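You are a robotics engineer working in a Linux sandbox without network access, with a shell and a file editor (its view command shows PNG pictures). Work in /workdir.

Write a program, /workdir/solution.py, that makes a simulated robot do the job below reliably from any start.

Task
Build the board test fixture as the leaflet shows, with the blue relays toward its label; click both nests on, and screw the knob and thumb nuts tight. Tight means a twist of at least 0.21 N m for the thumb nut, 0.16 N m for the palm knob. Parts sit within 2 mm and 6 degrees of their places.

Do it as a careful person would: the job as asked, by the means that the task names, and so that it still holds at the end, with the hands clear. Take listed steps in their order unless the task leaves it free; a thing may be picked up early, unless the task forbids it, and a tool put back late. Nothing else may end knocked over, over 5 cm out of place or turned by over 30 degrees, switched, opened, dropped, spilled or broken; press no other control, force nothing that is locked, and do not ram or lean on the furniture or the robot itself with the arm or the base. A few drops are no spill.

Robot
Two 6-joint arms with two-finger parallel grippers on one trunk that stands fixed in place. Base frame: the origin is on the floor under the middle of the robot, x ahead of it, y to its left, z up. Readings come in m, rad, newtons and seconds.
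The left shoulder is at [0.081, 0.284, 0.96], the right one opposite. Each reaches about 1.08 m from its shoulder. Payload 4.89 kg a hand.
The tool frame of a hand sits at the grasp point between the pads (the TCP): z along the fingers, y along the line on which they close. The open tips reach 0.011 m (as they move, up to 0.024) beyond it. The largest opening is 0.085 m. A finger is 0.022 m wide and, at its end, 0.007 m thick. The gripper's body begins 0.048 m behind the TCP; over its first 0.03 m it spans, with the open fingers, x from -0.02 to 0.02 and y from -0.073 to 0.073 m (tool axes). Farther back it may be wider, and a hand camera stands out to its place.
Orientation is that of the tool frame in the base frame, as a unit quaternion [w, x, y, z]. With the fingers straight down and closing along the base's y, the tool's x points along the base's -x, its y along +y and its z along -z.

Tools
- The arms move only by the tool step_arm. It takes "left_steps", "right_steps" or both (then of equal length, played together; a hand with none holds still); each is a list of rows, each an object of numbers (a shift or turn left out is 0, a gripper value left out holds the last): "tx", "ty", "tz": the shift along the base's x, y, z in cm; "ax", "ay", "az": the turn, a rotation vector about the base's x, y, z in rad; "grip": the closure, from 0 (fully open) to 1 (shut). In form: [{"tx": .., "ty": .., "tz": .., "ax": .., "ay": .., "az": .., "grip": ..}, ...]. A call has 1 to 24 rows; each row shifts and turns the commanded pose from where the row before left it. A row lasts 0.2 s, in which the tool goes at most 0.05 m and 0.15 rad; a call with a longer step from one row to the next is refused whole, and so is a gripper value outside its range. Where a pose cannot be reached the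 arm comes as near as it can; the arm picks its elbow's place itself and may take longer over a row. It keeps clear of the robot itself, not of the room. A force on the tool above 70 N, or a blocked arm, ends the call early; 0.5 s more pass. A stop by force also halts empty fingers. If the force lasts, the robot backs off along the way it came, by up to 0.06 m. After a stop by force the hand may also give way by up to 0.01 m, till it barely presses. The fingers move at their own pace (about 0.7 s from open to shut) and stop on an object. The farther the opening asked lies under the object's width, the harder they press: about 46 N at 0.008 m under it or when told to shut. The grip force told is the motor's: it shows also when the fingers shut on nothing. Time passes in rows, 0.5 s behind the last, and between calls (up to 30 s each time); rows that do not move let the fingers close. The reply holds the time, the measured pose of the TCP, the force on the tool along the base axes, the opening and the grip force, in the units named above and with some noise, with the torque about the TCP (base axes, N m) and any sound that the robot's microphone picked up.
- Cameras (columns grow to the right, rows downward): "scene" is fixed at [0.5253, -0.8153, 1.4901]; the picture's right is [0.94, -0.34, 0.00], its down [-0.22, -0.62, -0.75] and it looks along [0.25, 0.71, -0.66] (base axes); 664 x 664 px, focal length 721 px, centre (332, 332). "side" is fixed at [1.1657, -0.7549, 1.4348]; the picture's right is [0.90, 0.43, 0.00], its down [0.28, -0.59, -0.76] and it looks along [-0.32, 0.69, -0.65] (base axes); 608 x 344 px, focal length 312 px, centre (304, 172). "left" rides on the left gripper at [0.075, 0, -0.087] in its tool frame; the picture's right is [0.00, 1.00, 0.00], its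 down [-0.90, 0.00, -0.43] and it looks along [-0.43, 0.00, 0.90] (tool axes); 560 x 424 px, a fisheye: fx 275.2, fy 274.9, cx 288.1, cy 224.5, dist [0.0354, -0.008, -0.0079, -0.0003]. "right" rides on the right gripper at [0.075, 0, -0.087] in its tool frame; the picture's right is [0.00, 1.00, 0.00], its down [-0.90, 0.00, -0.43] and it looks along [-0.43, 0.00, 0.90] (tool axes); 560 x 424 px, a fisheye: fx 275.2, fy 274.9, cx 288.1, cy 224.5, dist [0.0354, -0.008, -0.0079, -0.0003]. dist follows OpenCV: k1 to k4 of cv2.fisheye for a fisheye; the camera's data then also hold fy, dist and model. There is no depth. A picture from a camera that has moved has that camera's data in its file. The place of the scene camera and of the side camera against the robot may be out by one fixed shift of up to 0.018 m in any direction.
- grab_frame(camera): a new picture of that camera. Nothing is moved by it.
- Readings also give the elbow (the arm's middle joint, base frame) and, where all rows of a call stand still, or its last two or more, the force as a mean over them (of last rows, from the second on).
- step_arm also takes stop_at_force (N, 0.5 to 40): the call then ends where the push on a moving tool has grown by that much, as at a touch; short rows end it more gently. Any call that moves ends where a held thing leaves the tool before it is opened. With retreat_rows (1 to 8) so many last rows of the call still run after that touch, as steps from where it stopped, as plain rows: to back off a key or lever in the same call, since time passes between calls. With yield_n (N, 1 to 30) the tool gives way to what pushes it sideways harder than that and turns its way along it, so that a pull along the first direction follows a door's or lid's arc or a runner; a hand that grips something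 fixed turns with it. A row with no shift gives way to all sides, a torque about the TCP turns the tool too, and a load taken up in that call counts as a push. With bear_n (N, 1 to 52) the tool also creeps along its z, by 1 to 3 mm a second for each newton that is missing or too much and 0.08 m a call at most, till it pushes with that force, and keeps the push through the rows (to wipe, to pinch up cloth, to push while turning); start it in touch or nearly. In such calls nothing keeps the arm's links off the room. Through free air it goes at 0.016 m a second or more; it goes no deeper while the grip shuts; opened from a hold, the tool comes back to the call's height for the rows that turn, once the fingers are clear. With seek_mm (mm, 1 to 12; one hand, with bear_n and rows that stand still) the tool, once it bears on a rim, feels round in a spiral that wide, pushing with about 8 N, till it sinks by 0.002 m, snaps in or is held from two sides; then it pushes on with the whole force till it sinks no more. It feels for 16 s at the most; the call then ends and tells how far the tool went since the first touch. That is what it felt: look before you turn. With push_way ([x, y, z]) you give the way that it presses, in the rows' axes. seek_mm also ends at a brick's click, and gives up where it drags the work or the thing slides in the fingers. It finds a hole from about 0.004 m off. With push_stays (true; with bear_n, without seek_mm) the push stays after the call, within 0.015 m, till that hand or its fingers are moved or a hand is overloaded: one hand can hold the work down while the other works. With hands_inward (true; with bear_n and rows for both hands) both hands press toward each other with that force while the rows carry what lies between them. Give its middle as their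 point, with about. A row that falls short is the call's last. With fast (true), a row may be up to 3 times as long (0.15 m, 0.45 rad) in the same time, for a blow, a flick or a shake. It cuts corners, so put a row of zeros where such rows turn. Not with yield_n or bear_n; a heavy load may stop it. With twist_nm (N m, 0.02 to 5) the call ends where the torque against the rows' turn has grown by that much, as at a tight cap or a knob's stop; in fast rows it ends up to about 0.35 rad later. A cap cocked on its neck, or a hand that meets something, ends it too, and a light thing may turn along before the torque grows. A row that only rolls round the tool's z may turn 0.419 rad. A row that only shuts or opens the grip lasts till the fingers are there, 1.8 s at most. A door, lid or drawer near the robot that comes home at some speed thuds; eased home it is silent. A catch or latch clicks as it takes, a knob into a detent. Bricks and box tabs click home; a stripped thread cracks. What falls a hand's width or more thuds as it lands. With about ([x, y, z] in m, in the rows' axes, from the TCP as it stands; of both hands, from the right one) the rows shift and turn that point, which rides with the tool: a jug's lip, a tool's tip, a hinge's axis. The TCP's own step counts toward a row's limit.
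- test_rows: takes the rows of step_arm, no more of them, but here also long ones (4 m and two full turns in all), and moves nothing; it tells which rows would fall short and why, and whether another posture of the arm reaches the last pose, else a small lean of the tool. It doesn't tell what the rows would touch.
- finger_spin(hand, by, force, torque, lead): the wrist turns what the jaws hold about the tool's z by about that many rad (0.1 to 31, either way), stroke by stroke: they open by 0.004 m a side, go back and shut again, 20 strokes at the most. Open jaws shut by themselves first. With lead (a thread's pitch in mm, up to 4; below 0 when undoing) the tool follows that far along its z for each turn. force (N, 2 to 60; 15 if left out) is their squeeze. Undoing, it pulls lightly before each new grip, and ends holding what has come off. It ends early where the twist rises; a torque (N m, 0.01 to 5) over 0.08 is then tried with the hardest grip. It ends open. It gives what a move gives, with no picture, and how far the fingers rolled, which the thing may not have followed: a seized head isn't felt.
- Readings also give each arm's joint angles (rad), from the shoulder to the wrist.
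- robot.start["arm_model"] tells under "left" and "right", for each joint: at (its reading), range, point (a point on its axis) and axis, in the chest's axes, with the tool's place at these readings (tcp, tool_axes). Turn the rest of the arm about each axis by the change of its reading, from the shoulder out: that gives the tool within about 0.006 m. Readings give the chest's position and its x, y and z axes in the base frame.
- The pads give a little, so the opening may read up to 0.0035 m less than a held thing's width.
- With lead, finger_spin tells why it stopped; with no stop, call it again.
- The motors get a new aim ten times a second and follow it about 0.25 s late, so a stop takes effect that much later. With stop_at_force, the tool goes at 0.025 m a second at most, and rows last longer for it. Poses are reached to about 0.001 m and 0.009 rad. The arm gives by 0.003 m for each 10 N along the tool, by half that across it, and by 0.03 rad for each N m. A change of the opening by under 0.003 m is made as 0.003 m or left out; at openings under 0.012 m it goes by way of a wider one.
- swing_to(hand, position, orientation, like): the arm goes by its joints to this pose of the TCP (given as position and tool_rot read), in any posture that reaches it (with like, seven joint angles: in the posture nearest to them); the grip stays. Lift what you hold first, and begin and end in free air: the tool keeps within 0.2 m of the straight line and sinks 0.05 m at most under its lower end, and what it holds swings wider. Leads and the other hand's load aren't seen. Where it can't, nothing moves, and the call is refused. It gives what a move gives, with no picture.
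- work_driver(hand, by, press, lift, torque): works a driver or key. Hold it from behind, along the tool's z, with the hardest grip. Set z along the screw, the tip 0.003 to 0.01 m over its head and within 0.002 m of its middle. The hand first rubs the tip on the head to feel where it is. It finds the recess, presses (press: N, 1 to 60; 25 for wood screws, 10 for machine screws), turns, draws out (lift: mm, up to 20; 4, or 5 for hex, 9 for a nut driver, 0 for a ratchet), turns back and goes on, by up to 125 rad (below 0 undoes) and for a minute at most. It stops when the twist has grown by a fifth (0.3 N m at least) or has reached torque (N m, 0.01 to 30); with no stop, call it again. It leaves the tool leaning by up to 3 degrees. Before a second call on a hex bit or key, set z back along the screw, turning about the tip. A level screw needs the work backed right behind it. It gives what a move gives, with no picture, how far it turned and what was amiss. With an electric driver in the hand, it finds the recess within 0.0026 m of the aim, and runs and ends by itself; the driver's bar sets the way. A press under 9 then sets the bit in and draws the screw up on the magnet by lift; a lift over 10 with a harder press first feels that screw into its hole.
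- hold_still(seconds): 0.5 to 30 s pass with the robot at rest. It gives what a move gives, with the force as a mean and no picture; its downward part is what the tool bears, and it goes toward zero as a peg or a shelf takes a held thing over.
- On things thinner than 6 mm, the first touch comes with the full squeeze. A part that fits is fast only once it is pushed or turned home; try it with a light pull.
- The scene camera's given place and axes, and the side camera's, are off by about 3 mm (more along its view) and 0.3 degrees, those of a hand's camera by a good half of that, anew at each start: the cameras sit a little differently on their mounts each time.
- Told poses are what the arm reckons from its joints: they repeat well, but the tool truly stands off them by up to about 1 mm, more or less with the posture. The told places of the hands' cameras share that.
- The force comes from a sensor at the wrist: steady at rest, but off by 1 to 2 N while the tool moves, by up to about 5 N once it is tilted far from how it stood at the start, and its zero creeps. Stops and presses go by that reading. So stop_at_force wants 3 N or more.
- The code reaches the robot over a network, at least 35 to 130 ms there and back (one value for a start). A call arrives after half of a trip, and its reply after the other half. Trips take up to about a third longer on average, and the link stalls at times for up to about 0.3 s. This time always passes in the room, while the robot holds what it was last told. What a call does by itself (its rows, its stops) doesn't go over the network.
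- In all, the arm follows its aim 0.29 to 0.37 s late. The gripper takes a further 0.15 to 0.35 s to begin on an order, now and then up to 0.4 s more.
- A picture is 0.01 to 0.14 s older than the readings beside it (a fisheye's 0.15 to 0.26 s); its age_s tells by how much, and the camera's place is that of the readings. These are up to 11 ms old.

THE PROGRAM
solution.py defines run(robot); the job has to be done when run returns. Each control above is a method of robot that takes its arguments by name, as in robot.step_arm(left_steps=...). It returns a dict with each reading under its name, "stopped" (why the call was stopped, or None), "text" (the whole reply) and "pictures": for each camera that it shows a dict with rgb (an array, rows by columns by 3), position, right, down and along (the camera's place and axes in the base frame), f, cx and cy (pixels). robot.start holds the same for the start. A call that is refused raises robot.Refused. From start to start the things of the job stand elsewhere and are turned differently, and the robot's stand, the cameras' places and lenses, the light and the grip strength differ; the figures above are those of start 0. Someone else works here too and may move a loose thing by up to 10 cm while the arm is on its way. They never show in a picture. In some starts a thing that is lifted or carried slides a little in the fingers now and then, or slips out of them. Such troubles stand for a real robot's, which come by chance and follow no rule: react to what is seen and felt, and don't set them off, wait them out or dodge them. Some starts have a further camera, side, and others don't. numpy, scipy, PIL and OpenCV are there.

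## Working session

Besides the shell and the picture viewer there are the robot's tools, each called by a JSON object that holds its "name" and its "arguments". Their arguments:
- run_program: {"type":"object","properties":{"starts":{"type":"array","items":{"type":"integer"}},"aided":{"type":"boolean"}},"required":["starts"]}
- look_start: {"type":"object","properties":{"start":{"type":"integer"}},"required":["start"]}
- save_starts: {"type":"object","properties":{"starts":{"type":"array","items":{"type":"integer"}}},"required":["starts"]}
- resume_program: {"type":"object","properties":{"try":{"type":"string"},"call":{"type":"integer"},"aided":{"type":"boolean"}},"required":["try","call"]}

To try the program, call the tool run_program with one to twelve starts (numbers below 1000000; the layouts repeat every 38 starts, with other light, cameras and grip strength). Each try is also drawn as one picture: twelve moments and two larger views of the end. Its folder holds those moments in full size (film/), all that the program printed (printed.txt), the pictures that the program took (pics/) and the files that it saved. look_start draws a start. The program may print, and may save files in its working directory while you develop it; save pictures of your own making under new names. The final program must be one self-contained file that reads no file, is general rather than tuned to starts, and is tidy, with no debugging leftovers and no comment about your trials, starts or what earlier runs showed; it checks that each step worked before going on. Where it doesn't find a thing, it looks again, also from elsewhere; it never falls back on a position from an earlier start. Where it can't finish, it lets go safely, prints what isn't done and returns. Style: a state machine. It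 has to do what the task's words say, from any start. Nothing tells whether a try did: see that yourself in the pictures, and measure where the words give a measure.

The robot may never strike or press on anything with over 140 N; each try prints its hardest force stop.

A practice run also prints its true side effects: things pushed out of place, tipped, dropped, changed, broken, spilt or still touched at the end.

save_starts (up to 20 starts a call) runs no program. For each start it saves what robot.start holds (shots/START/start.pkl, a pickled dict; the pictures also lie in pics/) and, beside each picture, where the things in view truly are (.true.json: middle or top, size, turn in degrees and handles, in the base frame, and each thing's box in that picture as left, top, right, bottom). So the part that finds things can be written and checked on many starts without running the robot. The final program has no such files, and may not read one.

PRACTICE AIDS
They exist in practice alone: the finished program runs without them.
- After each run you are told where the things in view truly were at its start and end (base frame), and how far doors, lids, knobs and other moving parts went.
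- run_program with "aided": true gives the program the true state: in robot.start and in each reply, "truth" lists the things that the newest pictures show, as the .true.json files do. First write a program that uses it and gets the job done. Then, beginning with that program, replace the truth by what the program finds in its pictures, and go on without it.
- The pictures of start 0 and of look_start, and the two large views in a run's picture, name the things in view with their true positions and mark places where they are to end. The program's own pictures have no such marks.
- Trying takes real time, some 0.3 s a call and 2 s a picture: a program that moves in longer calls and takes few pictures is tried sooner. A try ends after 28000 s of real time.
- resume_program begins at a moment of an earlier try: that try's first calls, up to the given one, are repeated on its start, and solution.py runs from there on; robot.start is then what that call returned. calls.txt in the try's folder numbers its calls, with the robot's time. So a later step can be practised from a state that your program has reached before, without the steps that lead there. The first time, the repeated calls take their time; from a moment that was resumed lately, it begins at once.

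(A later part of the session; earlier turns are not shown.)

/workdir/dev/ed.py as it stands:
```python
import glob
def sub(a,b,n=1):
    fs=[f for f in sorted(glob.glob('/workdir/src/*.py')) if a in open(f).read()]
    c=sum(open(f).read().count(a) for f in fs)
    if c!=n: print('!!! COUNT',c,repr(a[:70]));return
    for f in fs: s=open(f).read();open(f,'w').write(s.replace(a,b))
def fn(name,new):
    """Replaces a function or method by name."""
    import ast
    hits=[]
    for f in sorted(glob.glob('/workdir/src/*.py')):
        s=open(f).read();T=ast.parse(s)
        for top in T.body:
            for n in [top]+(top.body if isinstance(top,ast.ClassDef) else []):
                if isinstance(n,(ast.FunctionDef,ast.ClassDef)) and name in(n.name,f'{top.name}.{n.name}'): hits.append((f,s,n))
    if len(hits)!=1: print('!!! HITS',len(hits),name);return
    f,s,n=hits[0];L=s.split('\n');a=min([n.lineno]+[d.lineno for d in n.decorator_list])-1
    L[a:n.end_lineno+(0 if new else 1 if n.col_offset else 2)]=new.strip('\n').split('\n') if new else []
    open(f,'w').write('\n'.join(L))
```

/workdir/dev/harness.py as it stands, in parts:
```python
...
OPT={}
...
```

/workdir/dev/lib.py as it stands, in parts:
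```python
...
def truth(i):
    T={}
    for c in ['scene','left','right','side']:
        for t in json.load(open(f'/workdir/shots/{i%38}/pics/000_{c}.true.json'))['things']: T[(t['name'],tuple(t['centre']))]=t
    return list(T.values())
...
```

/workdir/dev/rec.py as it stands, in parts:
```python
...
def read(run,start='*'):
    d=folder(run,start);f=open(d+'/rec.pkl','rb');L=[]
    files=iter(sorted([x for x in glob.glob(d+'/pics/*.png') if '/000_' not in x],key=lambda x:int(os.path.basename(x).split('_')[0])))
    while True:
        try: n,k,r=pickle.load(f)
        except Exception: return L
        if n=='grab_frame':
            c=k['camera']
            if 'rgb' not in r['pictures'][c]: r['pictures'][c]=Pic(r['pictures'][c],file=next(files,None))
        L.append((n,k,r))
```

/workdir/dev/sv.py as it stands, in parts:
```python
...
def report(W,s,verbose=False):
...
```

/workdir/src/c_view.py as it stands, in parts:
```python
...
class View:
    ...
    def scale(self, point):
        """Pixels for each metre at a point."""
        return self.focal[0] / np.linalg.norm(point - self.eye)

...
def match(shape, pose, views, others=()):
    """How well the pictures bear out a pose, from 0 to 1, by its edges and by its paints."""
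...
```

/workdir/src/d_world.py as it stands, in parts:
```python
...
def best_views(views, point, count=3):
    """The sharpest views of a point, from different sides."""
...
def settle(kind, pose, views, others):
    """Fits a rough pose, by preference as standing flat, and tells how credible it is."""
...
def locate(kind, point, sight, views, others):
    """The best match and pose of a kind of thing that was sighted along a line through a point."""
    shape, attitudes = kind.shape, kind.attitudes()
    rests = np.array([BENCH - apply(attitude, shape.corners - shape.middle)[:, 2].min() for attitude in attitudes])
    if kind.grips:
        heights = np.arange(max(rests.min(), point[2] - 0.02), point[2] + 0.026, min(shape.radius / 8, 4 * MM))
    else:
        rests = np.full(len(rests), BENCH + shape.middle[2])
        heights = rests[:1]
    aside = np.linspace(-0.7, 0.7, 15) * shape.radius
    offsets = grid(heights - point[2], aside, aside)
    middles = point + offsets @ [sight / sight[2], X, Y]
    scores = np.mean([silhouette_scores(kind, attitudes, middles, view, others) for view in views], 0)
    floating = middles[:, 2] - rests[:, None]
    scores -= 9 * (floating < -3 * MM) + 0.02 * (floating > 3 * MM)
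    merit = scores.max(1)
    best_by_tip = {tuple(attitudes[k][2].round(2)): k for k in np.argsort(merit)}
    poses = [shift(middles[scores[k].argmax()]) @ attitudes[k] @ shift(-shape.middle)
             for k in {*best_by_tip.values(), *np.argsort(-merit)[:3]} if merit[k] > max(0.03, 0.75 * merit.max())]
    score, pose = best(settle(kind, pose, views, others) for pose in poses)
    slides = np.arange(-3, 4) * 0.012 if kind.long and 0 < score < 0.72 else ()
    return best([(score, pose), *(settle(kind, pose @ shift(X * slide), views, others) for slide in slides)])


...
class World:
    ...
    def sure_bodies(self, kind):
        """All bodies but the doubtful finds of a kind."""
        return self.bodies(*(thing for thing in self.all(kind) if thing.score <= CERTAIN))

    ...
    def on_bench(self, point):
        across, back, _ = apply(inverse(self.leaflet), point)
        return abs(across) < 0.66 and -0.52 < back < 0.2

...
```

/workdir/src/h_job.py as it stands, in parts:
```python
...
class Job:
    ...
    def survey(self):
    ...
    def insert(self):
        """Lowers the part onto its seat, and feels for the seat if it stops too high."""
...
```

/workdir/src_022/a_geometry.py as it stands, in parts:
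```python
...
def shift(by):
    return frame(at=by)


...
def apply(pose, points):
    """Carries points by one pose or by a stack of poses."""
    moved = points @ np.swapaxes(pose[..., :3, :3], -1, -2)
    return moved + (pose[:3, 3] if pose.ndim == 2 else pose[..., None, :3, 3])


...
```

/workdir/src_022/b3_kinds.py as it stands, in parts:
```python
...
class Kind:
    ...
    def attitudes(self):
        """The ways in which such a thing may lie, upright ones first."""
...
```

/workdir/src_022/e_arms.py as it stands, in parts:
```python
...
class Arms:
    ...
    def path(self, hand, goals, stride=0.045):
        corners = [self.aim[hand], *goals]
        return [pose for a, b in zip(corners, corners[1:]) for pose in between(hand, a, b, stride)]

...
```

View /workdir/v/a.png

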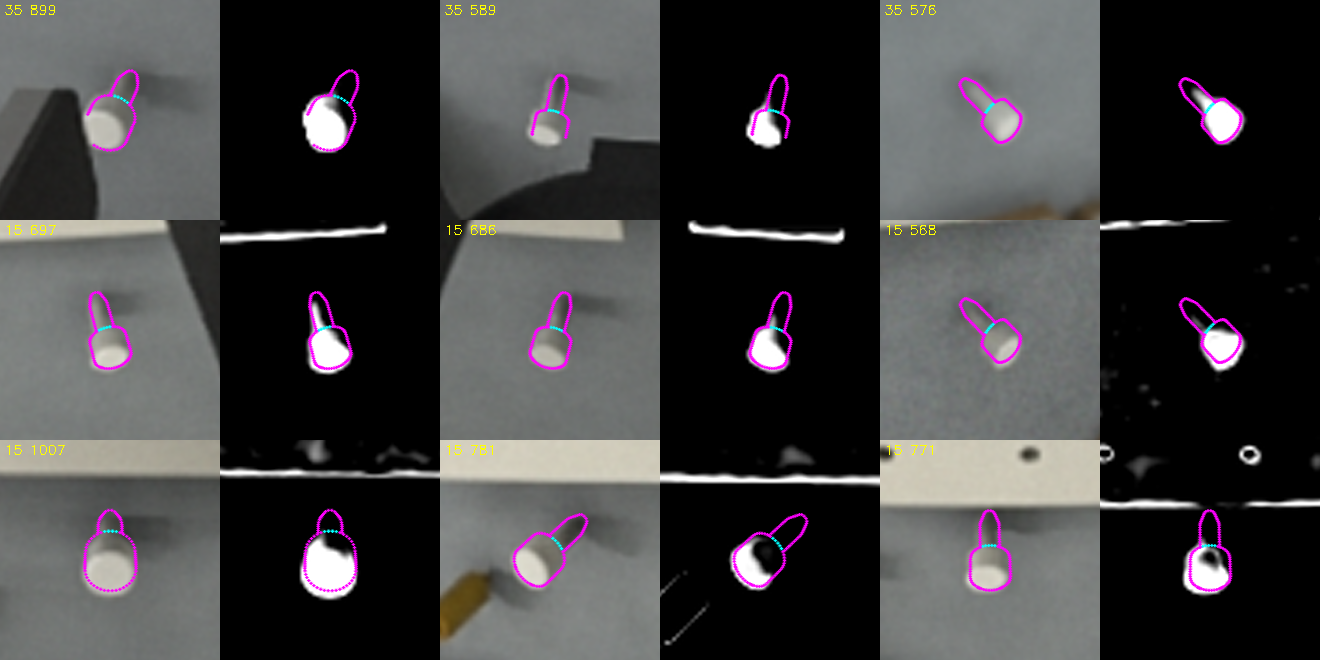

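```bash
cd /workdir; cat > /tmp/t8.py <<'E'
import sys;sys.path.insert(0,'/workdir/dev')
from lib import *
import lib,sv
s=int(sys.argv[1])
loc=lib.locate
def l2(k,p,sg,V,O):
    r=loc(k,p,sg,V,O)
    if k.shape is PIN: print((p*1e3).round(),round(r[0],2),r[1] is not None and ((apply(r[1],PIN.middle)*1e3).round(),r[1][2,2].round(2)),[round(v.scale(p)) for v in V])
    return r
lib.locate=l2
V,W=sv.survey(5,s)
for t in truth(s):
    if t['name']=='presser pin':
        c=np.array(t['centre']);B=best_views(V,c);O=W.sure_bodies(KINDS[PIN]);O=[o for o in O if o[0] is not PIN];r=settle(KINDS[PIN],shift(c-PIN.middle),B,O);print('true',c,r[0],match.last,W.on_bench(c))
E
python3 /tmp/t8.py 15 > /tmp/o1 & python3 /tmp/t8.py 35 > /tmp/o2; wait; cat /tmp/o1 /tmp/o2
```

```text
[665.  76. 836.] 0 False [1447, 1231, 786]
[810.  92. 841.] 0 False [1388, 1322, 1321]
[989. 231. 756.] 0.45 (array([985., 230., 756.]), np.float64(0.94)) [988, 771, 755]
[866. 366. 756.] 0 False [1082, 1003, 924]
[ 898. -230.  756.] 0.41 (array([ 890., -222.,  762.]), np.float64(1.0)) [821, 726, 573]
[ 890. -176.  756.] 0.44 (array([ 880., -184.,  753.]), np.float64(-0.46)) [911, 797, 587]
[ 785. -273.  756.] 0.19 (array([ 799., -250.,  780.]), np.float64(-0.02)) [791, 744, 629]
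[ 820. -241.  756.] 0.41 (array([ 834., -256.,  747.]), np.float64(-0.06)) [842, 772, 620]
[944. 195. 756.] 0 False [1057, 826, 763]
[989. 216. 756.] 0.45 (array([985., 230., 756.]), np.float64(0.93)) [987, 754, 750]
[ 753. -303.  756.] 0 False [739, 709, 629]
[ 908. -299.  756.] 0.51 (array([ 906., -309.,  751.]), np.float64(0.33)) [716, 642, 548]
[1023.  338.  756.] 0.66 (array([1011.,  335.,  756.]), np.float64(1.0)) [677, 670, 558]
[ 726. -223.  756.] 0 False [856, 837, 674]
[991. 244. 756.] 0.57 (array([983., 231., 756.]), np.float64(0.96)) [983, 787, 751]
[ 765. -191.  756.] 0 False [928, 883, 664]
[1026.  328.  756.] 0 False [874, 678, 661]
[ 731. -261.  756.] 0 False [797, 774, 658]
[ 769. -240.  756.] 0 False [844, 800, 649]
[904. 306. 756.] 0 False [1072, 961, 872]
[ 739. -315.  756.] 0 False [694, 630, 629]
[882. 170. 756.] 0 False [1109, 925, 848]
[ 827. -235.  756.] 0.41 (array([ 829., -241.,  759.]), np.float64(-0.99)) [851, 778, 618]
[ 743. -337.  756.] 0 False [664, 642, 615]
[ 579. -688.  756.] 0 False [622, 609, 423]
[ 771. -292.  756.] 0 False [759, 720, 627]
[1219.  323.  756.] 0.38 (array([1227.,  312.,  748.]), np.float64(-0.11)) [607, 589]
[871. 350. 756.] 0 False [1056, 1029, 900]
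[959. 313. 756.] 0 False [995, 917, 780]
[633. 517. 756.] 0 False [1065, 588]
[932. 170. 756.] 0 False [1057, 838, 807]
[ 824. -284.  756.] 0.47 (array([ 829., -296.,  755.]), np.float64(0.86)) [770, 711, 603]
[ 740. -244.  756.] 0 False [829, 801, 661]
[958. 248. 756.] 0 False [1041, 823, 804]
[ 808. -177.  756.] 0.44 (array([ 820., -201.,  749.]), np.float64(-0.09)) [956, 878, 641]
[959. 271. 756.] 0 False [1029, 855, 796]
[960. 322. 756.] 0 False [983, 928, 773]
[955. 365. 756.] 0 False [987, 933, 777]
true [1.01 0.34 0.76] 0.6524172903799805 [0.64 0.57] True
true [0.98 0.23 0.76] 0.6537566427144216 [0.7  0.52] True
[923.  73. 841.] 0 False [1464, 1090]
[791.  -1. 836.] 0 False [1461, 1272, 1047]
[ 811. -124.  756.] 0.38 (array([ 814., -120.,  748.]), np.float64(0.12)) [1122, 838, 774]
[ 825. -148.  756.] 0.4 (array([ 820., -150.,  761.]), np.float64(0.49)) [1102, 805, 738]
[ 842. -184.  756.] 0.29 (array([ 831., -171.,  756.]), np.float64(1.0)) [1052, 757, 686]
[764. 413. 756.] 0.85 (array([758., 412., 757.]), np.float64(1.0)) [1008, 727, 641]
[ 864. -231.  756.] 0.43 (array([ 862., -224.,  759.]), np.float64(0.03)) [967, 596, 540]
[749. 241. 756.] 0 False [994, 965, 927]
[ 751. -242.  756.] 0.21 (array([ 771., -216.,  777.]), np.float64(-0.54)) [940, 821, 658]
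[ 745. -162.  756.] 0.44 (array([ 761., -151.,  756.]), np.float64(0.39)) [1049, 921, 678]
[1033.  257.  756.] 0.47 (array([1024.,  261.,  777.]), np.float64(-1.0)) [882, 579, 576]
[538. 206. 756.] 0 False [1063, 878, 671]
[ 785. -152.  756.] 0.26 (array([ 774., -155.,  756.]), np.float64(1.0)) [1092, 864, 657]
[848. 169. 756.] 0 False [1133, 905, 832]
[ 832. -165.  756.] 0.27 (array([ 838., -177.,  752.]), np.float64(0.97)) [1081, 783, 713]
[ 813. -258.  756.] 0.48 (array([ 808., -250.,  757.]), np.float64(0.88)) [934, 732, 620]
[ 672. -197.  756.] 0 False [968, 698, 637]
[766. 170. 756.] 0 False [1087, 978, 867]
[795. 170. 756.] 0 False [1116, 925, 887]
[ 701. -273.  756.] 0 False [826, 663, 611]
[ 771. -208.  756.] 0.38 (array([ 778., -194.,  758.]), np.float64(0.56)) [1009, 658, 594]
[828. 172. 756.] 0 False [1131, 906, 866]
[838. 173. 756.] 0 False [1132, 909, 848]
[857. 274. 756.] 0 False [1085, 991, 812]
[856. 316. 756.] 0 False [1131, 916, 838]
[ 709. -309.  756.] 0 False [767, 642, 634]
[ 510. -364.  756.] 0 False [630, 623, 597]
[857. 342. 756.] 0 False [1144, 868, 847]
[ 679. -246.  756.] 0 False [884, 681, 594]
[ 796. -266.  756.] 0.37 (array([ 812., -276.,  741.]), np.float64(0.03)) [919, 744, 627]
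[ 505. -450.  756.] 0 False [647, 580, 541]
[ 671. -238.  756.] 0 False [904, 685, 588]
[531. -14. 756.] 0 False [1066, 890, 649]
[ 689. -277.  756.] 0 False [829, 665, 614]
true [1.02 0.26 0.76] 0.6436531964707624 [0.6  0.58] True
true [0.76 0.41 0.76] 0.8515318829642397 [0.81 0.78] True
```

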